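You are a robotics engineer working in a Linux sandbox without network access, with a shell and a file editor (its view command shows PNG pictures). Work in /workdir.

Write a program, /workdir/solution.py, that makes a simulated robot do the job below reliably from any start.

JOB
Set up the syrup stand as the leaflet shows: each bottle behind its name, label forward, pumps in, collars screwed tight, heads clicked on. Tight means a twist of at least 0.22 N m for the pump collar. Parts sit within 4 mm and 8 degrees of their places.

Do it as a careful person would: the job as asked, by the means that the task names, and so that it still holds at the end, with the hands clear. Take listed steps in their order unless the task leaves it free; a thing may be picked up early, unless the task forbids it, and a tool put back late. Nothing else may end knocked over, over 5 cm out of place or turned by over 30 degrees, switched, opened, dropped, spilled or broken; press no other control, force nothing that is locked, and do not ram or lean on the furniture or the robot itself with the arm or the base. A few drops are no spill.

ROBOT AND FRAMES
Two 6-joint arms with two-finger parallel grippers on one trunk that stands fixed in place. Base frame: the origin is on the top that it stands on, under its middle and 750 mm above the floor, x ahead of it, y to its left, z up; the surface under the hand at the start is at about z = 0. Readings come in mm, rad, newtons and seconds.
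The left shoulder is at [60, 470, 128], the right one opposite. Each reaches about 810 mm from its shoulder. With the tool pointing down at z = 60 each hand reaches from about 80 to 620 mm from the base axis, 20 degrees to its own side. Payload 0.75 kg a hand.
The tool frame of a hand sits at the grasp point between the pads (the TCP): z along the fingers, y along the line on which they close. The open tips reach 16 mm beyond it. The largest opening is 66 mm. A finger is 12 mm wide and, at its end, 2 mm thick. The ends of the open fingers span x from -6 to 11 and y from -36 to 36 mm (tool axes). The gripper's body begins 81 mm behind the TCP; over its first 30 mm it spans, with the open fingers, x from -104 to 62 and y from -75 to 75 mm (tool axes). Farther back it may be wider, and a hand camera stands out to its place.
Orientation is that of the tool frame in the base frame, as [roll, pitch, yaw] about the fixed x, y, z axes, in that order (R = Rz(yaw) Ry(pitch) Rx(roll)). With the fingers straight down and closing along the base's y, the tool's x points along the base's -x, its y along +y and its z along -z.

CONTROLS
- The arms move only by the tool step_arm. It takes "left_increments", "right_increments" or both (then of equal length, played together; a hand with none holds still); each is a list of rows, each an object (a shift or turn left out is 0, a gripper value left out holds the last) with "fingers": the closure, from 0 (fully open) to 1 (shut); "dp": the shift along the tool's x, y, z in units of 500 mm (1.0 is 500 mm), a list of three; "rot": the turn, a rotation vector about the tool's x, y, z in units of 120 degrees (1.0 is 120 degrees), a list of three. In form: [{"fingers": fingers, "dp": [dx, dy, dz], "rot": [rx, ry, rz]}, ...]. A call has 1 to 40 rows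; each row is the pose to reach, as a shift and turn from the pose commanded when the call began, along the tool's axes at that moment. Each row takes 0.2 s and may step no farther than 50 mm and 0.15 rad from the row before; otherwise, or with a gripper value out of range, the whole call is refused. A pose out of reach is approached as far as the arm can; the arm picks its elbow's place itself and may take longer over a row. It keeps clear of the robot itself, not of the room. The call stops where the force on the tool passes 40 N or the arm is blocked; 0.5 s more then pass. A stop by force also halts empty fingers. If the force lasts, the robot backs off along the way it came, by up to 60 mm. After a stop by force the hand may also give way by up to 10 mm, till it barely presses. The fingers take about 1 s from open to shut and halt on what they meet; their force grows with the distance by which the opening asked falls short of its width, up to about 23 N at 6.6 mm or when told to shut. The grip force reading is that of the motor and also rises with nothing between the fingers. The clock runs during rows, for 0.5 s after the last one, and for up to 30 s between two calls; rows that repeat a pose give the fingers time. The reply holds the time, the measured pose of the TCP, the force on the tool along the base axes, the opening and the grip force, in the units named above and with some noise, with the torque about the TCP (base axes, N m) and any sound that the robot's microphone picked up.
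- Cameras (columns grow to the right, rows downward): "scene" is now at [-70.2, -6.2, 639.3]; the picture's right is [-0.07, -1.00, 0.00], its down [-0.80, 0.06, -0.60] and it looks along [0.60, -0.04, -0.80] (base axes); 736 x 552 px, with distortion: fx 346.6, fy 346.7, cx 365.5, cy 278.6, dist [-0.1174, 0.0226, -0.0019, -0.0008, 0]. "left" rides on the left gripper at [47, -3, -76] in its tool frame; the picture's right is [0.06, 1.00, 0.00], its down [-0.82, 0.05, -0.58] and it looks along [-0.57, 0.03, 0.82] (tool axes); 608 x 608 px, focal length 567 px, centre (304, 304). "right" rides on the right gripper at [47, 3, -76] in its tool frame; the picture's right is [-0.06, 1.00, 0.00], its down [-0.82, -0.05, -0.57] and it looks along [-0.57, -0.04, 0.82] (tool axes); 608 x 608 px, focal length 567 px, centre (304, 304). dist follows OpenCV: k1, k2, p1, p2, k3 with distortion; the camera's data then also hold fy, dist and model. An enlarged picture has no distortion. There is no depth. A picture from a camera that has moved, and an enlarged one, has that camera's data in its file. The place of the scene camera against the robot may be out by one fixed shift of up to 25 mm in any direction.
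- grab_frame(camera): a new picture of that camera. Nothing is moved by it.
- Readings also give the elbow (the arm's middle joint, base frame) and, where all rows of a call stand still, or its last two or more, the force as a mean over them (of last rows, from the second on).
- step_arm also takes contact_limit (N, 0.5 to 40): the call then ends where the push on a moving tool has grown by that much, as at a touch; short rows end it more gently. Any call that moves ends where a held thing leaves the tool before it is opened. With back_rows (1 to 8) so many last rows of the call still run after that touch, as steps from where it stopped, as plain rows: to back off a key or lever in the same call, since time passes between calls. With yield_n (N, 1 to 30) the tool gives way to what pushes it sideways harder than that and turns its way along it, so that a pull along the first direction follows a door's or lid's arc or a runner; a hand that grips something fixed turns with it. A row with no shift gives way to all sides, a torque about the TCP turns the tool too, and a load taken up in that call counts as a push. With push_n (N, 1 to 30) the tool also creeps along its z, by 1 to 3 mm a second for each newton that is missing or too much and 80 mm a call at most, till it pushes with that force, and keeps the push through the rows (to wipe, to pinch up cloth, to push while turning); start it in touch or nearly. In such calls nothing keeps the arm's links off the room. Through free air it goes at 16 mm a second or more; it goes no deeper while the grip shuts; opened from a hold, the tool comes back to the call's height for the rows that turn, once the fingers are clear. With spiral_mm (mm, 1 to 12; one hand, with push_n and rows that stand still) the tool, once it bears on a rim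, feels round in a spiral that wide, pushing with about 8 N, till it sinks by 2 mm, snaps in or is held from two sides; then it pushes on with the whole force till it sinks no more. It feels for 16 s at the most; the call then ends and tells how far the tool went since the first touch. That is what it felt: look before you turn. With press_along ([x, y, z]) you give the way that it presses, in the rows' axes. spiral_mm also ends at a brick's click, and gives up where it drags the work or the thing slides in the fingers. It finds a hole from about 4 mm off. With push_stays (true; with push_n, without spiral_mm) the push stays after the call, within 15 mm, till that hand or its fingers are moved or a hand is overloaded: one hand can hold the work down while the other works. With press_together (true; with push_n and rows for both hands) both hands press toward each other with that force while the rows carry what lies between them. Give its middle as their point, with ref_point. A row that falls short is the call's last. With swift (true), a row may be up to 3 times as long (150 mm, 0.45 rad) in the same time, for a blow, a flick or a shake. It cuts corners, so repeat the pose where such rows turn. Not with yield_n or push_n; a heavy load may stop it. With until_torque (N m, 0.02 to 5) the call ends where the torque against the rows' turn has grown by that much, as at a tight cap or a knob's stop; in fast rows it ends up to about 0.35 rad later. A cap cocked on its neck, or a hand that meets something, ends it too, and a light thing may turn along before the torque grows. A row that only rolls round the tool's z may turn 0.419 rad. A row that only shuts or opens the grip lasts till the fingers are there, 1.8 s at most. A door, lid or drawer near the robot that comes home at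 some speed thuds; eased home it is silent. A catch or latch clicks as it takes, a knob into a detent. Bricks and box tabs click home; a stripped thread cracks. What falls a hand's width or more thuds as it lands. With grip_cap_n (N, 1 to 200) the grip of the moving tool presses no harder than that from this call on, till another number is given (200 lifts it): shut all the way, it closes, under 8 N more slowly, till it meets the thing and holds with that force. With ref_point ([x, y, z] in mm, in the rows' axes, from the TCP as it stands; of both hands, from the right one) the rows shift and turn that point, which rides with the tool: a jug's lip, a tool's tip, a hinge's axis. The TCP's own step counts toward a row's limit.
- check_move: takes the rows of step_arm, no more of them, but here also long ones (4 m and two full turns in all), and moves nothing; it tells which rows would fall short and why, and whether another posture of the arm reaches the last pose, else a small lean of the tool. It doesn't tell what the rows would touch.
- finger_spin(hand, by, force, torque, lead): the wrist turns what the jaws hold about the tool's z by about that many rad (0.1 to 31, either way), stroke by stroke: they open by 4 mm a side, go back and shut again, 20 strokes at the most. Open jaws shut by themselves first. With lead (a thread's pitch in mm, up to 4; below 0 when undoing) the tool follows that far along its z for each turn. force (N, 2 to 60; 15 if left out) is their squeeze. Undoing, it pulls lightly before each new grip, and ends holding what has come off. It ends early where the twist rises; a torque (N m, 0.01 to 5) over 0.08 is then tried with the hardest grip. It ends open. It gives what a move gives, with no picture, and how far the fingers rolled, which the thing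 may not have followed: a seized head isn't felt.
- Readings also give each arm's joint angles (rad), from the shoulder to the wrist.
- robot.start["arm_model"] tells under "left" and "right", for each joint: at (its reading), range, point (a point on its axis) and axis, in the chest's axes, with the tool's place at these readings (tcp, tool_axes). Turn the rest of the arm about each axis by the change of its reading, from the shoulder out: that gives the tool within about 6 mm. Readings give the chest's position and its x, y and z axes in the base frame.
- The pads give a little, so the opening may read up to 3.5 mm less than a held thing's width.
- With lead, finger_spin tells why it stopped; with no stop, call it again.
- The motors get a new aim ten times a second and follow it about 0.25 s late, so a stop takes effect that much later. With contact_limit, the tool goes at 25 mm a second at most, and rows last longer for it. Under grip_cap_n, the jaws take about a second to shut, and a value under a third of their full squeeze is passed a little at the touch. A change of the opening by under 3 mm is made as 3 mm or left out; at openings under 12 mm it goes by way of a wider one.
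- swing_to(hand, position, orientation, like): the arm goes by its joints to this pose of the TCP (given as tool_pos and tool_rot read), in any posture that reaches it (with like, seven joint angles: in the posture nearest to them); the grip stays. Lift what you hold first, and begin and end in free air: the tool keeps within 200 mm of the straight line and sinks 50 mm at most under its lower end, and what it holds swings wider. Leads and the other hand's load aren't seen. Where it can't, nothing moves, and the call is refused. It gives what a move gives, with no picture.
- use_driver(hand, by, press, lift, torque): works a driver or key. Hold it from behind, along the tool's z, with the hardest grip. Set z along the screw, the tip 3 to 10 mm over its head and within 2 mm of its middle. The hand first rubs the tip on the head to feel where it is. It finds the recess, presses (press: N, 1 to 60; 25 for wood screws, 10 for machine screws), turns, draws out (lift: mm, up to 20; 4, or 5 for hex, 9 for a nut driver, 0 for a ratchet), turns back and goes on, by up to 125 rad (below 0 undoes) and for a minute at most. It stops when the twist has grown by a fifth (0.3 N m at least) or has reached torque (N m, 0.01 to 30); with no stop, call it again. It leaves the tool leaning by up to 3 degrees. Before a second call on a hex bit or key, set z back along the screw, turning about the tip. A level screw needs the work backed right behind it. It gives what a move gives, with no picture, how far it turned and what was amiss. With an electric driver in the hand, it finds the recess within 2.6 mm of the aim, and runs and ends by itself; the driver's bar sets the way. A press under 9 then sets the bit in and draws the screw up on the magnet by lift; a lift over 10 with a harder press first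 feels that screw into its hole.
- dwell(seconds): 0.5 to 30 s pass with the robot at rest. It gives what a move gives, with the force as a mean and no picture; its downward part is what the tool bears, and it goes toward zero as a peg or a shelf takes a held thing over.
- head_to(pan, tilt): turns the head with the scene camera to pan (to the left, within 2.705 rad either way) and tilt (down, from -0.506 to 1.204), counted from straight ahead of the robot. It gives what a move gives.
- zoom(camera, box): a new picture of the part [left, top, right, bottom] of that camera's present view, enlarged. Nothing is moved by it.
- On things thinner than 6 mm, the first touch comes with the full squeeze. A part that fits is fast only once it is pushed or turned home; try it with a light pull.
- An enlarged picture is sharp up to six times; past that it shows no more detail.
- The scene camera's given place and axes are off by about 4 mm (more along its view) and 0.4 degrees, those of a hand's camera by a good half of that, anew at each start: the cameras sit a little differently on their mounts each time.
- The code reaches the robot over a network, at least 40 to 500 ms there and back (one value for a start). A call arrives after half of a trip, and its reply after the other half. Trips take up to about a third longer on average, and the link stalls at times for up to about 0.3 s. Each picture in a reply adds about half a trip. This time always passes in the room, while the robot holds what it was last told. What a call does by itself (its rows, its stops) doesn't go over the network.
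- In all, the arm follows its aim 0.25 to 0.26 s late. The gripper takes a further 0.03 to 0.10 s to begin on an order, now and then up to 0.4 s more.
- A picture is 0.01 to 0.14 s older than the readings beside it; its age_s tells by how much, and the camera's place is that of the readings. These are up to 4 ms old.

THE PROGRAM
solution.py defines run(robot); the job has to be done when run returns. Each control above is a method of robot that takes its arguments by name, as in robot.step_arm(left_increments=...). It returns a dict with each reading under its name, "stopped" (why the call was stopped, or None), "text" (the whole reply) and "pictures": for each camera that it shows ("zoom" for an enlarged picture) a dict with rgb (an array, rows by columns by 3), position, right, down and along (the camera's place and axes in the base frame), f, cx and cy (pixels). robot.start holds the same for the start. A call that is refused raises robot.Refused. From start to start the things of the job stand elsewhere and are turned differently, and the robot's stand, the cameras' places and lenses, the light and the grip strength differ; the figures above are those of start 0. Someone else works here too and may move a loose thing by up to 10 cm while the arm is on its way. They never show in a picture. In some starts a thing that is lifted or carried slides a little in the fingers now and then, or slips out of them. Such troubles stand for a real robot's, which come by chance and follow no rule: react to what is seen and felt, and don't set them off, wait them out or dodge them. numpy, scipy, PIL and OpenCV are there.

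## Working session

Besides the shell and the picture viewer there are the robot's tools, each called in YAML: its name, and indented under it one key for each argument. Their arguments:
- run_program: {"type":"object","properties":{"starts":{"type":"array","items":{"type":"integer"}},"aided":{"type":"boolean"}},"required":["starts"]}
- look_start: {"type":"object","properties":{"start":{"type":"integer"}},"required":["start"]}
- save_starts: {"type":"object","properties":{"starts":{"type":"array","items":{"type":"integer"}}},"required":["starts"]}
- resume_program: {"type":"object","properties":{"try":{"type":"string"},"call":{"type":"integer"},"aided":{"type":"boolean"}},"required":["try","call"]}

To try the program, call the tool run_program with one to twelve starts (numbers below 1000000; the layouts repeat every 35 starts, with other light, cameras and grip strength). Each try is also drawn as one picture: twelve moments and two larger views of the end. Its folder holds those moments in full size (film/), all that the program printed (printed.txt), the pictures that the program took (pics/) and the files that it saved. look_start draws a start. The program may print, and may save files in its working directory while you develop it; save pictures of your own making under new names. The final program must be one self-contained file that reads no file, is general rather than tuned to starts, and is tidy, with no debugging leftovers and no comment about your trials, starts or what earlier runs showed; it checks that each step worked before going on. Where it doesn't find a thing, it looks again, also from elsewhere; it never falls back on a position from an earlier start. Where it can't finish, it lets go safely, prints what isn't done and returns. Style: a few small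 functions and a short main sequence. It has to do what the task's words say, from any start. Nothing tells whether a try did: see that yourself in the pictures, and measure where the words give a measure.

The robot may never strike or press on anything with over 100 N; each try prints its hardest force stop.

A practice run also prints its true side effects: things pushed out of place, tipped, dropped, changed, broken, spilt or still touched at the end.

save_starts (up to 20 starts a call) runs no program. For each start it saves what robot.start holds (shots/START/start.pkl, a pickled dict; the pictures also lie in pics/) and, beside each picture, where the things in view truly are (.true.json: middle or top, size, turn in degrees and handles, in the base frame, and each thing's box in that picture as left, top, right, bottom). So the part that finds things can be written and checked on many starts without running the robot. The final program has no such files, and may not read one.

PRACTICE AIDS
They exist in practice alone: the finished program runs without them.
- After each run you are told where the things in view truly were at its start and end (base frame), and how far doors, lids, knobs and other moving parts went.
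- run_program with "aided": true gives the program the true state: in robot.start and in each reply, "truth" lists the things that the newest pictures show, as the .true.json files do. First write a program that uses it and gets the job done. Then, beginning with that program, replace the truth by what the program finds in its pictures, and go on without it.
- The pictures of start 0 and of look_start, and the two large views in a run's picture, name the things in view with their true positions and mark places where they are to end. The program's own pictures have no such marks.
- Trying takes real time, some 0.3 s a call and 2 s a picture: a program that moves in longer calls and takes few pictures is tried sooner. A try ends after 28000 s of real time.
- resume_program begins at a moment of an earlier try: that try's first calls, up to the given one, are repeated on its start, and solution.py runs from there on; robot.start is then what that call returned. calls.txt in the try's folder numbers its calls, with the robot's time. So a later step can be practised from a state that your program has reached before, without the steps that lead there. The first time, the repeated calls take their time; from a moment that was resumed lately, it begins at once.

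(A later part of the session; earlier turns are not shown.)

View /workdir/runs/002_start1/pics/000_scene.png

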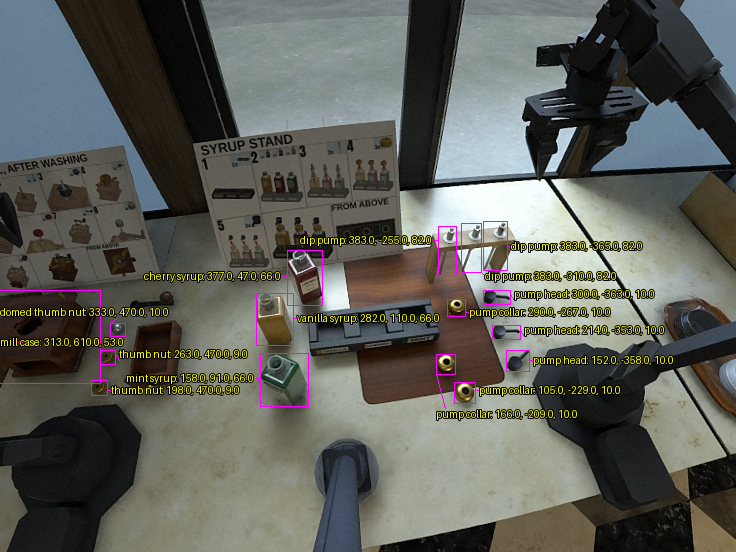

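```bash
cd /workdir; mkdir -p tmp; cat > tmp/mont.py <<'E'
import pickle, json, numpy as np, cv2
for g in range(0,35,9):
    ims=[]
    for s in range(g,g+9):
        if s>=35: ims.append(np.zeros_like(ims[0])); continue
        st=pickle.load(open(f'shots/{s}/start.pkl','rb'))
        im=st['pictures']['scene']['rgb'][90:490,100:680].copy()
        cv2.putText(im,str(s),(5,25),0,0.9,(255,255,0),2)
        ims.append(im)
    m=np.vstack([np.hstack(ims[i:i+3]) for i in (0,3,6)])
    cv2.imwrite(f'tmp/m{g}.png',m[:,:,::-1])
for s in range(35):
    d=json.load(open(f'shots/{s}/pics/000_scene.true.json'))
    st=pickle.load(open(f'shots/{s}/start.pkl','rb'))
    print(s, st['pictures']['scene']['position'], st['left_tool_pos'], st['right_tool_pos'], st['head pan, tilt'])
    for t in sorted(d['things'],key=lambda t:t['name']):
        if any(k in t['name'] for k in ('syrup','pump','stand','rack')):
            print('   ',t['name'],t['centre'],t['yaw'], t['size'] if s<3 else '', end=';')
    print()
E
python3 tmp/mont.py
```

```text
0 [-70.2  -6.2 639.3] [396.8, 470.8, 275.1] [339.8, -406.6, 279.7] [-0.068, 0.925]
    cherry syrup [363.0, 146.0, 66.0] -3.0 [50.0, 50.0, 132.0];    dip pump [383.0, -255.0, 82.0] -90.0 [26.0, 26.0, 152.0];    dip pump [383.0, -310.0, 82.0] -90.0 [26.0, 26.0, 152.0];    dip pump [383.0, -365.0, 82.0] -90.0 [26.0, 26.0, 152.0];    mint syrup [172.0, 86.0, 66.0] -109.0 [50.0, 50.0, 132.0];    pump collar [150.0, -246.0, 10.0] -127.0 [34.0, 34.0, 19.0];    pump collar [245.0, -282.0, 10.0] -80.0 [34.0, 34.0, 19.0];    pump collar [412.0, -139.0, 10.0] -57.0 [34.0, 34.0, 19.0];    pump head [63.0, -243.0, 10.0] -19.0 [26.0, 59.0, 20.0];    pump head [310.0, -262.0, 10.0] 27.0 [26.0, 59.0, 20.0];    pump head [217.0, -408.0, 10.0] -7.0 [26.0, 59.0,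 20.0];    vanilla syrup [267.0, 221.0, 66.0] -110.0 [50.0, 50.0, 132.0];
1 [-71.4 -12.2 638.7] [300.3, 470.5, 324.8] [288.6, -351.4, 357.5] [-0.136, 0.93]
    cherry syrup [377.0, 47.0, 66.0] -68.0 [50.0, 50.0, 132.0];    dip pump [383.0, -255.0, 82.0] -90.0 [26.0, 26.0, 152.0];    dip pump [383.0, -310.0, 82.0] -90.0 [26.0, 26.0, 152.0];    dip pump [383.0, -365.0, 82.0] -90.0 [26.0, 26.0, 152.0];    mint syrup [158.0, 91.0, 66.0] -122.0 [50.0, 50.0, 132.0];    pump collar [105.0, -229.0, 10.0] -65.0 [34.0, 34.0, 19.0];    pump collar [166.0, -209.0, 10.0] -105.0 [34.0, 34.0, 19.0];    pump collar [290.0, -267.0, 10.0] 77.0 [34.0, 34.0, 19.0];    pump head [152.0, -358.0, 10.0] 29.0 [26.0, 59.0, 20.0];    pump head [214.0, -353.0, 10.0] -7.0 [26.0, 59.0, 20.0];    pump head [300.0, -363.0, 10.0] -13.0 [26.0, 59.0, 20.0];    vanilla syrup [282.0, 110.0, 66.0] 2.0 [50.0, 50.0, 132.0];
2 [-91.7  -2.6 619.8] [300.7, 470.5, 324.6] [287.8, -304.0, 345.9] [-0.038, 1.169]
    cherry syrup [340.0, 125.0, 66.0] -92.0 [50.0, 50.0, 132.0];    dip pump [383.0, -255.0, 82.0] -90.0 [26.0, 26.0, 152.0];    dip pump [383.0, -310.0, 82.0] -90.0 [26.0, 26.0, 152.0];    dip pump [383.0, -365.0, 82.0] -90.0 [26.0, 26.0, 152.0];    mint syrup [115.0, 9.0, 66.0] -105.0 [50.0, 50.0, 132.0];    pump collar [73.0, -246.0, 10.0] -111.0 [34.0, 34.0, 19.0];    pump collar [150.0, -252.0, 10.0] -60.0 [34.0, 34.0, 19.0];    pump collar [326.0, -259.0, 10.0] -167.0 [34.0, 34.0, 19.0];    pump head [172.0, -324.0, 10.0] 20.0 [26.0, 59.0, 20.0];    pump head [248.0, -328.0, 10.0] -69.0 [26.0, 59.0, 20.0];    pump head [314.0, -331.0, 10.0] 11.0 [26.0, 59.0, 20.0];    vanilla syrup [344.0, 223.0, 66.0] -69.0 [50.0, 50.0, 132.0];
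3 [-93.9   7.8 618.4] [396.6, 470.7, 274.1] [347.8, -400.9, 279.5] [0.117, 1.189]
    cherry syrup [374.0, 74.0, 66.0] -101.0 ;    dip pump [383.0, -205.0, 82.0] -90.0 ;    dip pump [383.0, -260.0, 82.0] -90.0 ;    dip pump [383.0, -315.0, 82.0] -90.0 ;    mint syrup [291.0, 154.0, 66.0] -67.0 ;    pump collar [104.0, -187.0, 10.0] -100.0 ;    pump collar [208.0, -220.0, 10.0] -61.0 ;    pump collar [325.0, -208.0, 10.0] 145.0 ;    pump head [149.0, -309.0, 10.0] 17.0 ;    pump head [234.0, -296.0, 10.0] 20.0 ;    pump head [307.0, -362.0, 10.0] 66.0 ;    vanilla syrup [218.0, 273.0, 66.0] 101.0 ;
4 [-81.7 -41.4 637.6] [300.7, 469.9, 325.1] [272.1, -356.9, 366.8] [-0.487, 0.942]
    cherry syrup [390.0, 85.0, 66.0] -106.0 ;    dip pump [383.0, -255.0, 82.0] -90.0 ;    dip pump [383.0, -310.0, 82.0] -90.0 ;    dip pump [383.0, -365.0, 82.0] -90.0 ;    mint syrup [220.0, 109.0, 66.0] -95.0 ;    pump collar [104.0, -263.0, 10.0] -74.0 ;    pump collar [379.0, -147.0, 10.0] -79.0 ;    pump collar [304.0, -253.0, 10.0] -82.0 ;    pump head [183.0, -318.0, 10.0] -174.0 ;    pump head [263.0, -386.0, 10.0] -19.0 ;    pump head [321.0, -369.0, 10.0] 4.0 ;    vanilla syrup [292.0, 101.0, 66.0] 94.0 ;
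5 [-69.4 -13.4 641.2] [300.9, 469.9, 325.1] [299.6, -426.7, 368.2] [-0.147, 0.904]
    cherry syrup [391.0, 51.0, 66.0] -119.0 ;    dip pump [383.0, -255.0, 82.0] -90.0 ;    dip pump [383.0, -310.0, 82.0] -90.0 ;    dip pump [383.0, -365.0, 82.0] -90.0 ;    mint syrup [242.0, 157.0, 66.0] -64.0 ;    pump collar [158.0, -138.0, 10.0] -87.0 ;    pump collar [253.0, -298.0, 10.0] 1.0 ;    pump collar [418.0, -170.0, 10.0] -62.0 ;    pump head [154.0, -373.0, 10.0] 0.0 ;    pump head [210.0, -370.0, 10.0] -3.0 ;    pump head [268.0, -404.0, 10.0] 23.0 ;    vanilla syrup [326.0, 188.0, 66.0] 124.0 ;
6 [-74.7 -11.3 635. ] [396.7, 471.3, 273.6] [364.9, -360.6, 279.4] [-0.133, 0.974]
    cherry syrup [385.0, 162.0, 66.0] -147.0 ;    dip pump [383.0, -205.0, 82.0] -90.0 ;    dip pump [383.0, -260.0, 82.0] -90.0 ;    dip pump [383.0, -315.0, 82.0] -90.0 ;    mint syrup [272.0, 151.0, 66.0] -77.0 ;    pump collar [101.0, -177.0, 10.0] -93.0 ;    pump collar [251.0, -200.0, 10.0] 151.0 ;    pump collar [409.0, -104.0, 10.0] -87.0 ;    pump head [158.0, -203.0, 10.0] 8.0 ;    pump head [237.0, -327.0, 10.0] -41.0 ;    pump head [315.0, -327.0, 10.0] -24.0 ;    vanilla syrup [279.0, 238.0, 66.0] 68.0 ;
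7 [-82.3 -26.7 631.1] [300.7, 469.7, 322.3] [304.9, -340.6, 327.2] [-0.332, 1.019]
    cherry syrup [392.0, 2.0, 66.0] 82.0 ;    dip pump [383.0, -255.0, 82.0] -90.0 ;    dip pump [383.0, -310.0, 82.0] -90.0 ;    dip pump [383.0, -365.0, 82.0] -90.0 ;    mint syrup [99.0, 87.0, 66.0] -60.0 ;    pump collar [171.0, -219.0, 10.0] -110.0 ;    pump collar [355.0, -181.0, 10.0] -85.0 ;    pump collar [200.0, -282.0, 10.0] -142.0 ;    pump head [65.0, -283.0, 10.0] -25.0 ;    pump head [190.0, -378.0, 10.0] -36.0 ;    pump head [307.0, -285.0, 10.0] -20.0 ;    vanilla syrup [302.0, 189.0, 66.0] -91.0 ;
8 [-84.2 -13.2 626.3] [300.9, 469.3, 325.4] [319.9, -462.2, 354.7] [-0.173, 1.079]
    cherry syrup [386.0, 6.0, 66.0] -74.0 ;    dip pump [383.0, -255.0, 82.0] -90.0 ;    dip pump [383.0, -310.0, 82.0] -90.0 ;    dip pump [383.0, -365.0, 82.0] -90.0 ;    mint syrup [107.0, 108.0, 66.0] -65.0 ;    pump collar [158.0, -203.0, 10.0] -118.0 ;    pump collar [253.0, -266.0, 10.0] 33.0 ;    pump collar [445.0, -232.0, 10.0] -112.0 ;    pump head [150.0, -297.0, 10.0] -124.0 ;    pump head [217.0, -367.0, 10.0] -11.0 ;    pump head [331.0, -385.0, 10.0] 10.0 ;    vanilla syrup [287.0, 133.0, 66.0] -156.0 ;
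9 [-83.8 -12.2 626.6] [301.0, 470.0, 315.9] [313.9, -368.1, 321.4] [-0.159, 1.075]
    cherry syrup [372.0, 76.0, 66.0] -107.0 ;    dip pump [383.0, -255.0, 82.0] -90.0 ;    dip pump [383.0, -310.0, 82.0] -90.0 ;    dip pump [383.0, -365.0, 82.0] -90.0 ;    mint syrup [121.0, 102.0, 66.0] -112.0 ;    pump collar [124.0, -251.0, 10.0] -48.0 ;    pump collar [149.0, -169.0, 10.0] -91.0 ;    pump collar [228.0, -248.0, 10.0] -92.0 ;    pump head [106.0, -330.0, 10.0] -4.0 ;    pump head [253.0, -392.0, 10.0] -57.0 ;    pump head [317.0, -311.0, 10.0] -14.0 ;    vanilla syrup [325.0, 235.0, 66.0] -103.0 ;
10 [-85.7 -27.2 628.2] [396.8, 470.2, 303.4] [278.4, -312.9, 308.2] [-0.351, 1.056]
    cherry syrup [389.0, 92.0, 66.0] -51.0 ;    dip pump [383.0, -255.0, 82.0] -90.0 ;    dip pump [383.0, -310.0, 82.0] -90.0 ;    dip pump [383.0, -365.0, 82.0] -90.0 ;    mint syrup [140.0, 24.0, 66.0] -75.0 ;    pump collar [79.0, -190.0, 10.0] -67.0 ;    pump collar [148.0, -245.0, 10.0] -83.0 ;    pump collar [352.0, -138.0, 10.0] -89.0 ;    pump head [176.0, -342.0, 10.0] -16.0 ;    pump head [273.0, -273.0, 10.0] 21.0 ;    pump head [438.0, -254.0, 10.0] -2.0 ;    vanilla syrup [324.0, 176.0, 66.0] 26.0 ;
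11 [-82.   -5.6 627.4] [300.6, 470.4, 324.4] [344.6, -467.1, 334.0] [-0.072, 1.065]
    cherry syrup [395.0, 82.0, 66.0] -111.0 ;    dip pump [383.0, -255.0, 82.0] -90.0 ;    dip pump [383.0, -310.0, 82.0] -90.0 ;    dip pump [383.0, -365.0, 82.0] -90.0 ;    mint syrup [278.0, 116.0, 66.0] -117.0 ;    pump collar [152.0, -203.0, 10.0] -121.0 ;    pump collar [358.0, -153.0, 10.0] -63.0 ;    pump collar [293.0, -276.0, 10.0] -94.0 ;    pump head [68.0, -339.0, 10.0] 20.0 ;    pump head [193.0, -304.0, 10.0] 5.0 ;    pump head [321.0, -404.0, 10.0] -6.0 ;    vanilla syrup [285.0, 223.0, 66.0] -76.0 ;
12 [-69.6 -23.4 643.4] [300.7, 470.5, 325.0] [326.6, -405.1, 341.9] [-0.253, 0.88]
    cherry syrup [408.0, 82.0, 66.0] 5.0 ;    dip pump [383.0, -255.0, 82.0] -90.0 ;    dip pump [383.0, -310.0, 82.0] -90.0 ;    dip pump [383.0, -365.0, 82.0] -90.0 ;    mint syrup [200.0, 126.0, 66.0] -92.0 ;    pump collar [87.0, -174.0, 10.0] -52.0 ;    pump collar [169.0, -253.0, 10.0] -64.0 ;    pump collar [264.0, -272.0, 10.0] -91.0 ;    pump head [91.0, -302.0, 10.0] 20.0 ;    pump head [162.0, -343.0, 10.0] -10.0 ;    pump head [298.0, -375.0, 10.0] 11.0 ;    vanilla syrup [293.0, 110.0, 66.0] 94.0 ;
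13 [-7.660e+01 -5.000e-01  6.322e+02] [300.6, 470.5, 325.2] [287.1, -371.1, 311.5] [-0.005, 1.005]
    cherry syrup [408.0, 21.0, 66.0] -100.0 ;    dip pump [383.0, -205.0, 82.0] -90.0 ;    dip pump [383.0, -260.0, 82.0] -90.0 ;    dip pump [383.0, -315.0, 82.0] -90.0 ;    mint syrup [92.0, 114.0, 66.0] -107.0 ;    pump collar [112.0, -238.0, 10.0] 159.0 ;    pump collar [209.0, -214.0, 10.0] -14.0 ;    pump collar [314.0, -238.0, 10.0] -84.0 ;    pump head [192.0, -364.0, 10.0] 17.0 ;    pump head [275.0, -332.0, 10.0] 3.0 ;    pump head [327.0, -350.0, 10.0] -1.0 ;    vanilla syrup [269.0, 263.0, 66.0] -96.0 ;
14 [-9.240e+01  1.000e-01  6.192e+02] [300.9, 470.5, 324.8] [280.4, -381.1, 354.9] [0.002, 1.176]
    cherry syrup [355.0, 47.0, 66.0] -68.0 ;    dip pump [383.0, -255.0, 82.0] -90.0 ;    dip pump [383.0, -310.0, 82.0] -90.0 ;    dip pump [383.0, -365.0, 82.0] -90.0 ;    mint syrup [184.0, 108.0, 66.0] -100.0 ;    pump collar [183.0, -290.0, 10.0] -119.0 ;    pump collar [166.0, -214.0, 10.0] -93.0 ;    pump collar [270.0, -273.0, 10.0] -87.0 ;    pump head [81.0, -280.0, 10.0] -22.0 ;    pump head [194.0, -368.0, 10.0] 12.0 ;    pump head [330.0, -345.0, 10.0] -3.0 ;    vanilla syrup [336.0, 224.0, 66.0] -73.0 ;
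15 [-74.8  -8.2 634.4] [300.2, 469.7, 324.6] [307.5, -283.7, 329.7] [-0.096, 0.979]
    cherry syrup [395.0, 112.0, 66.0] 86.0 ;    dip pump [383.0, -205.0, 82.0] -90.0 ;    dip pump [383.0, -260.0, 82.0] -90.0 ;    dip pump [383.0, -315.0, 82.0] -90.0 ;    mint syrup [146.0, 154.0, 66.0] -75.0 ;    pump collar [125.0, -183.0, 10.0] -74.0 ;    pump collar [268.0, -214.0, 10.0] -89.0 ;    pump collar [344.0, -117.0, 10.0] -102.0 ;    pump head [199.0, -319.0, 10.0] -11.0 ;    pump head [340.0, -198.0, 10.0] 2.0 ;    pump head [299.0, -309.0, 10.0] -7.0 ;    vanilla syrup [190.0, 266.0, 66.0] -110.0 ;
16 [-8.140e+01 -2.000e-01  6.277e+02] [396.7, 469.7, 274.3] [364.9, -352.7, 279.6] [-0.003, 1.061]
    cherry syrup [411.0, 127.0, 66.0] 71.0 ;    dip pump [383.0, -205.0, 82.0] -90.0 ;    dip pump [383.0, -260.0, 82.0] -90.0 ;    dip pump [383.0, -315.0, 82.0] -90.0 ;    mint syrup [100.0, 114.0, 66.0] -81.0 ;    pump collar [109.0, -228.0, 10.0] -121.0 ;    pump collar [183.0, -201.0, 10.0] -127.0 ;    pump collar [353.0, -106.0, 10.0] -106.0 ;    pump head [245.0, -209.0, 10.0] 4.0 ;    pump head [183.0, -336.0, 10.0] -15.0 ;    pump head [276.0, -355.0, 10.0] -33.0 ;    vanilla syrup [255.0, 253.0, 66.0] -101.0 ;
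17 [-72.8 -13.5 637.2] [300.8, 469.9, 325.0] [258.8, -329.2, 362.9] [-0.154, 0.948]
    cherry syrup [396.0, -6.0, 66.0] -122.0 ;    dip pump [383.0, -255.0, 82.0] -90.0 ;    dip pump [383.0, -310.0, 82.0] -90.0 ;    dip pump [383.0, -365.0, 82.0] -90.0 ;    mint syrup [169.0, 123.0, 66.0] -166.0 ;    pump collar [164.0, -156.0, 10.0] -53.0 ;    pump collar [141.0, -284.0, 10.0] -104.0 ;    pump collar [290.0, -287.0, 10.0] -80.0 ;    pump head [212.0, -265.0, 10.0] -22.0 ;    pump head [178.0, -375.0, 10.0] -20.0 ;    pump head [311.0, -374.0, 10.0] 7.0 ;    vanilla syrup [294.0, 149.0, 66.0] -84.0 ;
18 [-73.6  -2.3 635.4] [286.7, 31.8, 274.5] [374.0, -388.1, 279.8] [-0.026, 0.969]
    cherry syrup [388.0, 113.0, 66.0] -69.0 ;    dip pump [383.0, -205.0, 82.0] -90.0 ;    dip pump [383.0, -260.0, 82.0] -90.0 ;    dip pump [383.0, -315.0, 82.0] -90.0 ;    mint syrup [85.0, 141.0, 66.0] -122.0 ;    pump collar [120.0, -106.0, 10.0] -63.0 ;    pump collar [380.0, -124.0, 10.0] -59.0 ;    pump collar [275.0, -238.0, 10.0] -62.0 ;    pump head [133.0, -238.0, 10.0] -6.0 ;    pump head [202.0, -209.0, 10.0] -5.0 ;    pump head [331.0, -245.0, 10.0] -6.0 ;    syrup leaflet [547.0, -60.0, 133.0] -87.0 ;    syrup stand [263.0, -30.0, 17.0] -90.0 ;    vanilla syrup [290.0, 155.0, 66.0] -98.0 ;
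19 [-78.9 -24.6 633.6] [397.0, 470.8, 295.9] [351.3, -412.3, 301.2] [-0.295, 0.99]
    cherry syrup [387.0, 69.0, 66.0] -66.0 ;    dip pump [383.0, -255.0, 82.0] -90.0 ;    dip pump [383.0, -310.0, 82.0] -90.0 ;    dip pump [383.0, -365.0, 82.0] -90.0 ;    mint syrup [133.0, 30.0, 66.0] -125.0 ;    pump collar [97.0, -231.0, 10.0] -54.0 ;    pump collar [171.0, -198.0, 10.0] -97.0 ;    pump collar [352.0, -175.0, 10.0] -61.0 ;    pump head [183.0, -350.0, 10.0] 5.0 ;    pump head [129.0, -325.0, 10.0] 2.0 ;    pump head [283.0, -359.0, 10.0] 81.0 ;    vanilla syrup [380.0, 189.0, 66.0] -21.0 ;
20 [-69.9   1.9 639.5] [396.5, 469.5, 273.4] [260.2, -383.4, 280.0] [0.021, 0.922]
    cherry syrup [382.0, -6.0, 66.0] -126.0 ;    dip pump [383.0, -255.0, 82.0] -90.0 ;    dip pump [383.0, -310.0, 82.0] -90.0 ;    dip pump [383.0, -365.0, 82.0] -90.0 ;    mint syrup [152.0, 57.0, 66.0] -117.0 ;    pump collar [113.0, -188.0, 10.0] 55.0 ;    pump collar [357.0, -180.0, 10.0] -88.0 ;    pump collar [418.0, -146.0, 10.0] 67.0 ;    pump head [122.0, -342.0, 10.0] 16.0 ;    pump head [242.0, -378.0, 10.0] 28.0 ;    pump head [240.0, -292.0, 10.0] -27.0 ;    vanilla syrup [258.0, 182.0, 66.0] -80.0 ;
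21 [-72.9  -6.7 636.3] [396.6, 469.4, 272.2] [318.7, -270.2, 279.2] [-0.077, 0.958]
    cherry syrup [421.0, 167.0, 66.0] -110.0 ;    dip pump [383.0, -205.0, 82.0] -90.0 ;    dip pump [383.0, -260.0, 82.0] -90.0 ;    dip pump [383.0, -315.0, 82.0] -90.0 ;    mint syrup [201.0, 186.0, 66.0] -103.0 ;    pump collar [149.0, -237.0, 10.0] -67.0 ;    pump collar [120.0, -158.0, 10.0] -88.0 ;    pump collar [223.0, -246.0, 10.0] 86.0 ;    pump head [89.0, -319.0, 10.0] -23.0 ;    pump head [264.0, -310.0, 10.0] -6.0 ;    pump head [325.0, -279.0, 10.0] 29.0 ;    vanilla syrup [289.0, 280.0, 66.0] -115.0 ;
22 [-89.7 -17.1 622.7] [396.7, 469.7, 273.9] [379.1, -464.7, 279.5] [-0.237, 1.127]
    cherry syrup [391.0, 92.0, 66.0] -83.0 ;    dip pump [383.0, -255.0, 82.0] -90.0 ;    dip pump [383.0, -310.0, 82.0] -90.0 ;    dip pump [383.0, -365.0, 82.0] -90.0 ;    mint syrup [151.0, 129.0, 66.0] -73.0 ;    pump collar [102.0, -218.0, 10.0] -121.0 ;    pump collar [251.0, -275.0, 10.0] -95.0 ;    pump collar [315.0, -289.0, 10.0] -84.0 ;    pump head [180.0, -391.0, 10.0] -29.0 ;    pump head [274.0, -356.0, 10.0] -3.0 ;    pump head [338.0, -380.0, 10.0] -6.0 ;    vanilla syrup [343.0, 176.0, 66.0] -123.0 ;
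23 [-72.1 -10.1 637.5] [300.5, 470.7, 324.9] [250.1, -335.2, 344.2] [-0.115, 0.944]
    cherry syrup [424.0, 114.0, 66.0] -92.0 ;    dip pump [383.0, -255.0, 82.0] -90.0 ;    dip pump [383.0, -310.0, 82.0] -90.0 ;    dip pump [383.0, -365.0, 82.0] -90.0 ;    mint syrup [124.0, 11.0, 66.0] -120.0 ;    pump collar [125.0, -237.0, 10.0] 155.0 ;    pump collar [233.0, -267.0, 10.0] -171.0 ;    pump collar [293.0, -268.0, 10.0] 140.0 ;    pump head [151.0, -327.0, 10.0] -20.0 ;    pump head [244.0, -357.0, 10.0] -22.0 ;    pump head [331.0, -348.0, 10.0] -5.0 ;    vanilla syrup [155.0, 225.0, 66.0] 80.0 ;
24 [-91.7 -12.9 620.5] [396.8, 470.2, 274.5] [347.6, -424.5, 279.6] [-0.187, 1.159]
    cherry syrup [380.0, -18.0, 66.0] -121.0 ;    dip pump [383.0, -255.0, 82.0] -90.0 ;    dip pump [383.0, -310.0, 82.0] -90.0 ;    dip pump [383.0, -365.0, 82.0] -90.0 ;    mint syrup [116.0, -4.0, 66.0] -67.0 ;    pump collar [146.0, -197.0, 10.0] -85.0 ;    pump collar [200.0, -259.0, 10.0] -121.0 ;    pump collar [308.0, -248.0, 10.0] -71.0 ;    pump head [56.0, -261.0, 10.0] -27.0 ;    pump head [135.0, -273.0, 10.0] 1.0 ;    pump head [272.0, -408.0, 10.0] 40.0 ;    vanilla syrup [300.0, 187.0, 66.0] -76.0 ;
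25 [-75.9 -16.  634.5] [300.5, 469.6, 323.7] [280.5, -367.0, 328.5] [-0.188, 0.977]
    cherry syrup [373.0, 107.0, 66.0] 34.0 ;    dip pump [383.0, -305.0, 82.0] -90.0 ;    dip pump [383.0, -360.0, 82.0] -90.0 ;    dip pump [383.0, -415.0, 82.0] -90.0 ;    mint syrup [282.0, 67.0, 66.0] -96.0 ;    pump collar [163.0, -223.0, 10.0] -84.0 ;    pump collar [157.0, -286.0, 10.0] -113.0 ;    pump collar [271.0, -306.0, 10.0] -107.0 ;    pump head [138.0, -353.0, 10.0] -101.0 ;    pump head [194.0, -431.0, 10.0] -22.0 ;    pump head [261.0, -368.0, 10.0] 88.0 ;    vanilla syrup [247.0, 154.0, 66.0] -94.0 ;
26 [-78.5  -5.1 630.7] [300.8, 470.4, 324.8] [324.7, -450.5, 355.5] [-0.063, 1.025]
    cherry syrup [315.0, 155.0, 66.0] 130.0 ;    dip pump [383.0, -255.0, 82.0] -90.0 ;    dip pump [383.0, -310.0, 82.0] -90.0 ;    dip pump [383.0, -365.0, 82.0] -90.0 ;    mint syrup [119.0, 77.0, 66.0] -59.0 ;    pump collar [152.0, -207.0, 10.0] -68.0 ;    pump collar [240.0, -291.0, 10.0] -70.0 ;    pump collar [327.0, -292.0, 10.0] -93.0 ;    pump head [169.0, -292.0, 10.0] 3.0 ;    pump head [242.0, -402.0, 10.0] -18.0 ;    pump head [303.0, -369.0, 10.0] -21.0 ;    vanilla syrup [208.0, 188.0, 66.0] -172.0 ;
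27 [-79.6 -15.7 630.8] [300.5, 469.6, 320.4] [258.8, -359.8, 325.2] [-0.192, 1.023]
    cherry syrup [366.0, 46.0, 66.0] -40.0 ;    dip pump [383.0, -255.0, 82.0] -90.0 ;    dip pump [383.0, -310.0, 82.0] -90.0 ;    dip pump [383.0, -365.0, 82.0] -90.0 ;    mint syrup [281.0, 122.0, 66.0] -125.0 ;    pump collar [86.0, -194.0, 10.0] -74.0 ;    pump collar [188.0, -280.0, 10.0] -165.0 ;    pump collar [332.0, -282.0, 10.0] -83.0 ;    pump head [89.0, -277.0, 10.0] -10.0 ;    pump head [189.0, -341.0, 10.0] -66.0 ;    pump head [301.0, -367.0, 10.0] -12.0 ;    vanilla syrup [185.0, 183.0, 66.0] -90.0 ;
28 [-92.1   3.8 619.4] [397.0, 469.7, 298.7] [388.7, -435.5, 303.9] [0.056, 1.175]
    cherry syrup [326.0, 166.0, 66.0] -109.0 ;    dip pump [383.0, -205.0, 82.0] -90.0 ;    dip pump [383.0, -260.0, 82.0] -90.0 ;    dip pump [383.0, -315.0, 82.0] -90.0 ;    mint syrup [154.0, 172.0, 66.0] -60.0 ;    pump collar [112.0, -189.0, 10.0] -84.0 ;    pump collar [244.0, -219.0, 10.0] -91.0 ;    pump collar [367.0, -123.0, 10.0] -96.0 ;    pump head [160.0, -270.0, 10.0] -45.0 ;    pump head [228.0, -293.0, 10.0] -18.0 ;    pump head [307.0, -213.0, 10.0] 3.0 ;    vanilla syrup [335.0, 253.0, 66.0] -71.0 ;
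29 [-93.  -24.6 621.9] [301.0, 470.7, 324.6] [273.7, -317.0, 349.7] [-0.353, 1.14]
    cherry syrup [377.0, 15.0, 66.0] 141.0 ;    dip pump [383.0, -255.0, 82.0] -90.0 ;    dip pump [383.0, -310.0, 82.0] -90.0 ;    dip pump [383.0, -365.0, 82.0] -90.0 ;    mint syrup [124.0, 52.0, 66.0] -68.0 ;    pump collar [146.0, -214.0, 10.0] -124.0 ;    pump collar [378.0, -133.0, 10.0] -117.0 ;    pump collar [299.0, -259.0, 10.0] -111.0 ;    pump head [130.0, -318.0, 10.0] -169.0 ;    pump head [229.0, -362.0, 10.0] -42.0 ;    pump head [292.0, -399.0, 10.0] -4.0 ;    vanilla syrup [382.0, 192.0, 66.0] -169.0 ;
30 [-79.1  10.4 630.5] [396.5, 470.9, 295.3] [305.0, -286.2, 300.5] [0.127, 1.026]
    cherry syrup [387.0, 160.0, 66.0] -82.0 ;    dip pump [383.0, -205.0, 82.0] -90.0 ;    dip pump [383.0, -260.0, 82.0] -90.0 ;    dip pump [383.0, -315.0, 82.0] -90.0 ;    mint syrup [94.0, 102.0, 66.0] -66.0 ;    pump collar [103.0, -160.0, 10.0] -94.0 ;    pump collar [356.0, -133.0, 10.0] -14.0 ;    pump collar [225.0, -236.0, 10.0] -90.0 ;    pump head [293.0, -217.0, 10.0] 8.0 ;    pump head [128.0, -297.0, 10.0] -23.0 ;    pump head [223.0, -299.0, 10.0] -119.0 ;    vanilla syrup [292.0, 239.0, 66.0] 75.0 ;
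31 [-73.9 -10.  635.6] [300.7, 469.5, 325.1] [252.3, -374.4, 346.0] [-0.117, 0.965]
    cherry syrup [300.0, 137.0, 66.0] -75.0 ;    dip pump [383.0, -255.0, 82.0] -90.0 ;    dip pump [383.0, -310.0, 82.0] -90.0 ;    dip pump [383.0, -365.0, 82.0] -90.0 ;    mint syrup [207.0, 121.0, 66.0] -98.0 ;    pump collar [140.0, -282.0, 10.0] -89.0 ;    pump collar [160.0, -166.0, 10.0] -120.0 ;    pump collar [190.0, -259.0, 10.0] -88.0 ;    pump head [192.0, -341.0, 10.0] -12.0 ;    pump head [334.0, -261.0, 10.0] 173.0 ;    pump head [246.0, -407.0, 10.0] -4.0 ;    vanilla syrup [255.0, 223.0, 66.0] -48.0 ;
32 [-93.5 -20.8 620.6] [397.1, 470.8, 274.4] [387.6, -404.5, 279.2] [-0.302, 1.157]
    cherry syrup [292.0, 118.0, 66.0] -100.0 ;    dip pump [383.0, -255.0, 82.0] -90.0 ;    dip pump [383.0, -310.0, 82.0] -90.0 ;    dip pump [383.0, -365.0, 82.0] -90.0 ;    mint syrup [123.0, 40.0, 66.0] -141.0 ;    pump collar [146.0, -285.0, 10.0] -84.0 ;    pump collar [161.0, -203.0, 10.0] 16.0 ;    pump collar [231.0, -286.0, 10.0] -108.0 ;    pump head [86.0, -249.0, 10.0] 10.0 ;    pump head [163.0, -363.0, 10.0] -26.0 ;    pump head [334.0, -286.0, 10.0] -18.0 ;    vanilla syrup [206.0, 218.0, 66.0] -94.0 ;
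33 [-88.7  -9.  622.3] [396.3, 469.8, 275.0] [292.1, -356.9, 279.7] [-0.126, 1.133]
    cherry syrup [311.0, 127.0, 66.0] -108.0 ;    dip pump [383.0, -255.0, 82.0] -90.0 ;    dip pump [383.0, -310.0, 82.0] -90.0 ;    dip pump [383.0, -365.0, 82.0] -90.0 ;    mint syrup [174.0, -28.0, 66.0] -87.0 ;    pump collar [80.0, -184.0, 10.0] -97.0 ;    pump collar [164.0, -252.0, 10.0] -95.0 ;    pump collar [318.0, -256.0, 10.0] -104.0 ;    pump head [170.0, -389.0, 10.0] 19.0 ;    pump head [239.0, -326.0, 10.0] -3.0 ;    pump head [284.0, -368.0, 10.0] -6.0 ;    vanilla syrup [192.0, 200.0, 66.0] -101.0 ;
34 [-8.36e+01  6.00e-01  6.26e+02] [396.8, 470.6, 273.3] [314.5, -275.2, 279.1] [0.009, 1.084]
    cherry syrup [404.0, 119.0, 66.0] -102.0 ;    dip pump [383.0, -205.0, 82.0] -90.0 ;    dip pump [383.0, -260.0, 82.0] -90.0 ;    dip pump [383.0, -315.0, 82.0] -90.0 ;    mint syrup [101.0, 129.0, 66.0] -88.0 ;    pump collar [145.0, -225.0, 10.0] -79.0 ;    pump collar [215.0, -227.0, 10.0] -69.0 ;    pump collar [310.0, -239.0, 10.0] -45.0 ;    pump head [101.0, -320.0, 10.0] 52.0 ;    pump head [189.0, -343.0, 10.0] -2.0 ;    pump head [244.0, -305.0, 10.0] -2.0 ;    vanilla syrup [358.0, 261.0, 66.0] -98.0 ;
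```

View /workdir/tmp/m0.png

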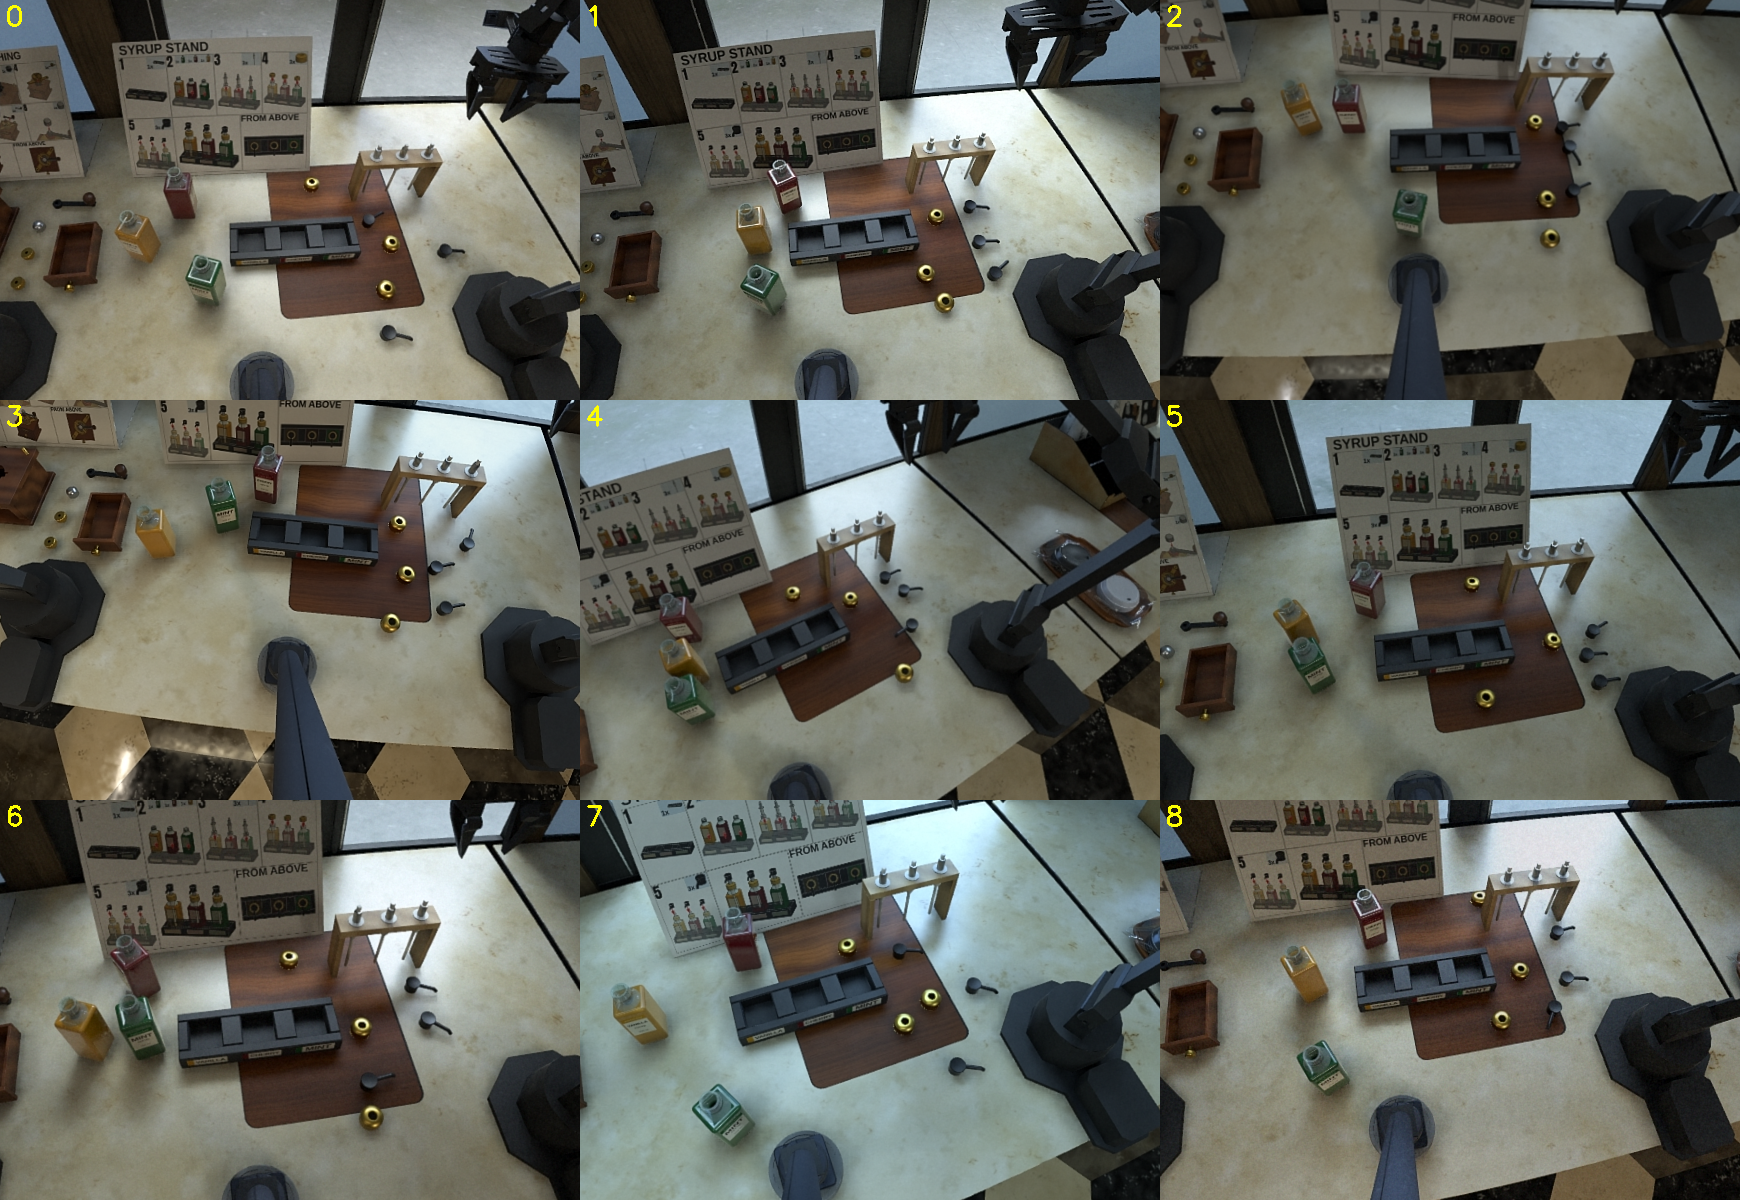

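```bash
cd /workdir; cat > solution.py <<'E'
def run(robot):
    print([a for a in dir(robot) if not a.startswith('__')])
    for box in ([205,115,420,275],[210,145,320,225],[310,140,420,220],[215,200,325,280],[310,195,420,275],[320,280,470,390],[445,215,555,300],[460,295,580,385],[200,250,360,400]):
        r = robot.zoom(camera="scene", box=box)
        p = r["pictures"]["zoom"]
        print({k:(v if k!='rgb' else v.shape) for k,v in p.items()}, r.get('clock'))
    print(r['text'])
    print(r.keys())
    print(r.get('truth'))
E
```

```text
(no output)
```

run_program:
  starts: [0]
  aided: true

```text
start 0: the program ran to its end; ended at 7 s after 9 calls; force stops 0; side effects: none; picture: runs/004_start0/film.png
truly, at the start (base frame, mm): vanilla syrup middle [267.0, 221.0, 66.0], turned -110.0 degrees; dip pump middle [383.0, -255.0, 82.0], turned -90.0 degrees; cherry syrup middle [363.0, 146.0, 66.0], turned -3.0 degrees; dip pump middle [383.0, -310.0, 82.0], turned -90.0 degrees; mint syrup middle [172.0, 86.0, 66.0], turned -109.0 degrees; dip pump middle [383.0, -365.0, 82.0], turned -90.0 degrees; pump collar middle [150.0, -246.0, 10.0], turned -127.0 degrees; pump head middle [63.0, -243.0, 10.0], turned -19.0 degrees; pump collar middle [245.0, -282.0, 10.0], turned -80.0 degrees; pump head middle [310.0, -262.0, 10.0], turned 27.0 degrees; pump collar middle [412.0, -139.0, 10.0], turned -57.0 degrees; pump head middle [217.0, -408.0, 10.0], turned -7.0 degrees; crank middle [391.0, 401.0, 19.0], turned -93.0 degrees; domed thumb nut middle [333.0, 470.0, 10.0], turned -90.0 degrees; mill case middle [313.0, 610.0, 53.0], turned -90.0 degrees; mill leaflet middle [567.0, 610.0, 133.0], turned -90.0 degrees
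truly, at the end (base frame, mm): vanilla syrup middle [267.0, 221.0, 66.0], turned -110.0 degrees; dip pump middle [383.0, -255.0, 82.0], turned -90.0 degrees; cherry syrup middle [363.0, 146.0, 66.0], turned -3.0 degrees; dip pump middle [383.0, -310.0, 82.0], turned -90.0 degrees; mint syrup middle [172.0, 86.0, 66.0], turned -109.0 degrees; dip pump middle [383.0, -365.0, 82.0], turned -90.0 degrees; pump collar middle [150.0, -246.0, 10.0], turned -127.0 degrees; pump head middle [63.0, -243.0, 10.0], turned -19.0 degrees; pump collar middle [245.0, -282.0, 10.0], turned -80.0 degrees; pump head middle [310.0, -262.0, 10.0], turned 27.0 degrees; pump collar middle [412.0, -139.0, 10.0], turned -57.0 degrees; pump head middle [217.0, -408.0, 10.0], turned -7.0 degrees; crank middle [391.0, 401.0, 19.0], turned -93.0 degrees; domed thumb nut middle [333.0, 470.0, 10.0], turned -90.0 degrees; mill case middle [313.0, 610.0, 53.0], turned -90.0 degrees; mill leaflet middle [567.0, 610.0, 133.0], turned -90.0 degrees
 0.0549, -0.6025]), 'along': array([ 0.601 , -0.0414, -0.7981]), 'f': 1221.3, 'cx': 681.8, 'cy': 102.9, 'age_s': 0.085, 'rgb': (550, 736, 3)} None
3.52 times; it has an f, cx and cy of its own
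dict_keys(['stopped', 'text', '3.52 times; it has an f, cx and cy of its own', 'truth', 'pictures'])
[{'name': 'vanilla syrup', 'centre': [267.0, 221.0, 66.0], 'size': [50.0, 50.0, 132.0], 'yaw': -110.0, 'tilt': 0, 'foot_top_z': [0.0, 132.0]}, {'name': 'dip pump', 'centre': [383.0, -255.0, 82.0], 'size': [26.0, 26.0, 152.0], 'yaw': -90.0, 'tilt': 0, 'foot_top_z': [6.0, 158.0]}, {'name': 'cherry syrup', 'centre': [363.0, 146.0, 66.0], 'size': [50.0, 50.0, 132.0], 'yaw': -3.0, 'tilt': 0, 'foot_top_z': [0.0, 132.0]}, {'name': 'dip pump', 'centre': [383.0, -310.0, 82.0], 'size': [26.0, 26.0, 152.0], 'yaw': -90.0, 'tilt': 0, 'foot_top_z': [6.0, 158.0]}, {'name': 'mint syrup', 'centre': [172.0, 86.0, 66.0], 'size': [50.0, 50.0, 132.0], 'yaw': -109.0, 'tilt': 0, 'foot_top_z': [0.0, 132.0]}, {'name': 'dip pump', 'centre': [383.0, -365.0, 82.0], 'size': [26.0, 26.0, 152.0], 'yaw': -90.0, 'tilt': 0, 'foot_top_z': [6.0, 158.0]}, {'name': 'pump collar', 'centre': [150.0, -246.0, 10.0], 'size': [34.0, 34.0, 19.0], 'yaw': -127.0, 'tilt': 0, 'foot_top_z': [0.0, 19.0]}, {'name': 'pump head', 'centre': [63.0, -243.0, 10.0], 'size': [26.0, 59.0, 20.0], 'yaw': -19.0, 'tilt': 0, 'foot_top_z': [0.0, 20.0]}, {'name': 'pump collar', 'centre': [245.0, -282.0, 10.0], 'size': [34.0, 34.0, 19.0], 'yaw': -80.0, 'tilt': 0, 'foot_top_z': [0.0, 19.0]}, {'name': 'pump head', 'centre': [310.0, -262.0, 10.0], 'size': [26.0, 59.0, 20.0], 'yaw': 27.0, 'tilt': 0, 'foot_top_z': [0.0, 20.0]}, {'name': 'pump collar', 'centre': [412.0, -139.0, 10.0], 'size': [34.0, 34.0, 19.0], 'yaw': -57.0, 'tilt': 0, 'foot_top_z': [0.0, 19.0]}, {'name': 'pump head', 'centre': [217.0, -408.0, 10.0], 'size': [26.0, 59.0, 20.0], 'yaw': -7.0, 'tilt': 0, 'foot_top_z': [0.0, 20.0]}, {'name': 'crank', 'centre': [391.0, 401.0, 19.0],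 'size': [108.0, 26.0, 38.0], 'yaw': -93.0, 'tilt': 0, 'foot_top_z': [0.0, 38.0]}, {'name': 'domed thumb nut', 'centre': [333.0, 470.0, 10.0], 'size': [25.0, 25.0, 20.0], 'yaw': -90.0, 'tilt': 0, 'foot_top_z': [0.0, 20.0]}, {'name': 'mill case', 'centre': [313.0, 610.0, 53.0], 'size': [148.0, 148.0, 105.0], 'yaw': -90.0, 'tilt': 0, 'foot_top_z': [0.0, 105.0]}, {'name': 'mill leaflet', 'centre': [567.0, 610.0, 133.0], 'size': [420.0, 193.0, 265.0], 'yaw': -90.0, 'tilt': 0, 'foot_top_z': [0.0, 265.0]}]
```

```bash
cd /workdir; ls -R runs/004_start0; cat runs/004_start0/printed.txt | cut -c1-400; cat runs/004_start0/calls.txt; cat > tmp/cat.py <<'E'
import sys, cv2, numpy as np
def sheet(files, out, cols=3, w=600):
    ims=[]
    for f in files:
        im=cv2.imread(f) if isinstance(f,str) else f
        s=w/max(im.shape[:2])
        im=cv2.resize(im,None,fx=s,fy=s,interpolation=cv2.INTER_AREA if s<1 else cv2.INTER_CUBIC)
        if isinstance(f,str): cv2.putText(im,f.split('/')[-1],(4,16),0,0.5,(0,255,255),1)
        ims.append(im)
    H=max(i.shape[0] for i in ims); W=max(i.shape[1] for i in ims)
    rows=(len(ims)+cols-1)//cols
    m=np.zeros((rows*H,cols*W,3),np.uint8)
    for k,im in enumerate(ims):
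        r,c=divmod(k,cols); m[r*H:r*H+im.shape[0],c*W:c*W+im.shape[1]]=im
    cv2.imwrite(out,m)
if __name__=='__main__':
    sheet(sys.argv[4:],sys.argv[1],int(sys.argv[2]),int(sys.argv[3]))
E
python3 tmp/cat.py tmp/a.png 2 736 runs/004_start0/pics/00[2-5]_zoom.png; python3 tmp/cat.py tmp/b.png 2 736 runs/004_start0/pics/00[6-9]_zoom.png
```

```text
runs/004_start0:
calls.txt
film
film.png
pics
printed.txt
solution.py

runs/004_start0/film:
00_0s.png
01_0s.png
02_0s.png
03_5s.png
04_5s.png
05_5s.png
06_5s.png
07_5s.png
08_5s.png
09_7s.png
10_7s.png
11_7s.png

runs/004_start0/pics:
000_left.json
000_left.png
000_right.json
000_right.png
000_scene.json
000_scene.png
001_zoom.json
001_zoom.png
002_zoom.json
002_zoom.png
003_zoom.json
003_zoom.png
004_zoom.json
004_zoom.png
005_zoom.json
005_zoom.png
006_zoom.json
006_zoom.png
007_zoom.json
007_zoom.png
008_zoom.json
008_zoom.png
010_zoom.json
010_zoom.png
['Refused', '_answer', '_n', 'start']
{'position': array([-70.2,  -6.2, 639.3]), 'right': array([-0.0688, -0.9976,  0.    ]), 'down': array([-0.7963,  0.0549, -0.6025]), 'along': array([ 0.601 , -0.0414, -0.7981]), 'f': 1135.1, 'cx': 552.1, 'cy': 562.0, 'age_s': 0.108, 'rgb': (550, 736, 3)} None
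{'position': array([-70.2,  -6.2, 639.3]), 'right': array([-0.0688, -0.9976,  0.    ]), 'down': array([-0.7962,  0.0549, -0.6025]), 'along': array([ 0.601 , -0.0414, -0.7981]), 'f': 2200.2, 'cx': 1025.9, 'cy': 886.1, 'age_s': 0.1, 'rgb': (550, 736, 3)} None
{'position': array([-70.2,  -6.2, 639.3]), 'right': array([-0.0688, -0.9976,  0.    ]), 'down': array([-0.7962,  0.0549, -0.6025]), 'along': array([ 0.601 , -0.0414, -0.7981]), 'f': 2272.2, 'cx': 371.1, 'cy': 930.9, 'age_s': 0.099, 'rgb': (550, 736, 3)} None
{'position': array([-70.2,  -6.2, 639.3]), 'right': array([-0.0688, -0.9976,  0.    ]), 'down': array([-0.7962,  0.0549, -0.6025]), 'along': array([ 0.601 , -0.0414, -0.7981]), 'f': 2237.5, 'cx': 997.7, 'cy': 530.0, 'age_s': 0.104, 'rgb': (550, 736, 3)} None
{'position': array([-70.2,  -6.2, 639.3]), 'right': array([-0.0688, -0.9976,  0.    ]), 'down': array([-0.7962,  0.0549, -0.6025]), 'along': array([ 0.601 , -0.0414, -0.7981]), 'f': 2300.0, 'cx': 371.1, 'cy': 566.7, 'age_s': 0.09, 'rgb': (550, 736, 3)} None
{'position': array([-70.2,  -6.2, 639.3]), 'right': array([-0.0688, -0.9976,  0.    ]), 'down': array([-0.7962,  0.0549, -0.6025]), 'along': array([ 0.601 , -0.0414, -0.7981]), 'f': 1663.0, 'cx': 221.4, 'cy': -2.6, 'age_s': 0.085, 'rgb': (550, 736, 3)} None
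{'position': array([-70.2,  -6.2, 639.3]), 'right': array([-0.0688, -0.9976,  0.    ]), 'down': array([-0.7962,  0.0549, -0.6025]), 'along': array([ 0.601 , -0.0414, -0.7981]), 'f': 2159.0, 'cx': -496.3, 'cy': 410.5, 'age_s': 0.114, 'rgb': (550, 736, 3)} None
{'position': array([-70.2,  -6.2, 639.3]), 'right': array([-0.0688, -0.9976,  0.    ]), 'down': array([-0.7962,  0.0549, -0.6025]), 'along': array([ 0.601 , -0.0414, -0.7981]), 'f': 1922.6, 'cx': -529.4, 'cy': -85.6, 'age_s': 0.1, 'rgb': (550, 736, 3)} None
{'position': array([-70.2,  -6.2, 639.3]), 'right': array([-0.0688, -0.9976,  0.    ]), 'down': array([-0.7962,  0.0549, -0.6025]), 'along': array([ 0.601 , -0.0414, -0.7981]), 'f': 1221.3, 'cx': 681.8, 'cy': 102.9, 'age_s': 0.085, 'rgb': (550, 736, 3)} None
3.52 times; it has an f, cx and cy of its own
dict_keys(['stopped', 'text', '3.52 times; it has an f, cx and cy of its own', 'truth', 'pictures'])
[{'name': 'vanilla syrup', 'centre': [267.0, 221.0, 66.0], 'size': [50.0, 50.0, 132.0], 'yaw': -110.0, 'tilt': 0, 'foot_top_z': [0.0, 132.0]}, {'name': 'dip pump', 'centre': [383.0, -255.0, 82.0], 'size': [26.0, 26.0, 152.0], 'yaw': -90.0, 'tilt': 0, 'foot_top_z': [6.0, 158.0]}, {'name': 'cherry syrup', 'centre': [363.0, 146.0, 66.0], 'size': [50.0, 50.0, 132.0], 'yaw': -3.0, 'tilt': 0, 'foot_top_
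1 0.3 s zoom
2 1.1 s zoom
3 1.8 s zoom
4 2.5 s zoom
5 3.2 s zoom
6 3.9 s zoom
7 4.7 s zoom
8 5.4 s zoom
9 6.1 s zoom
```

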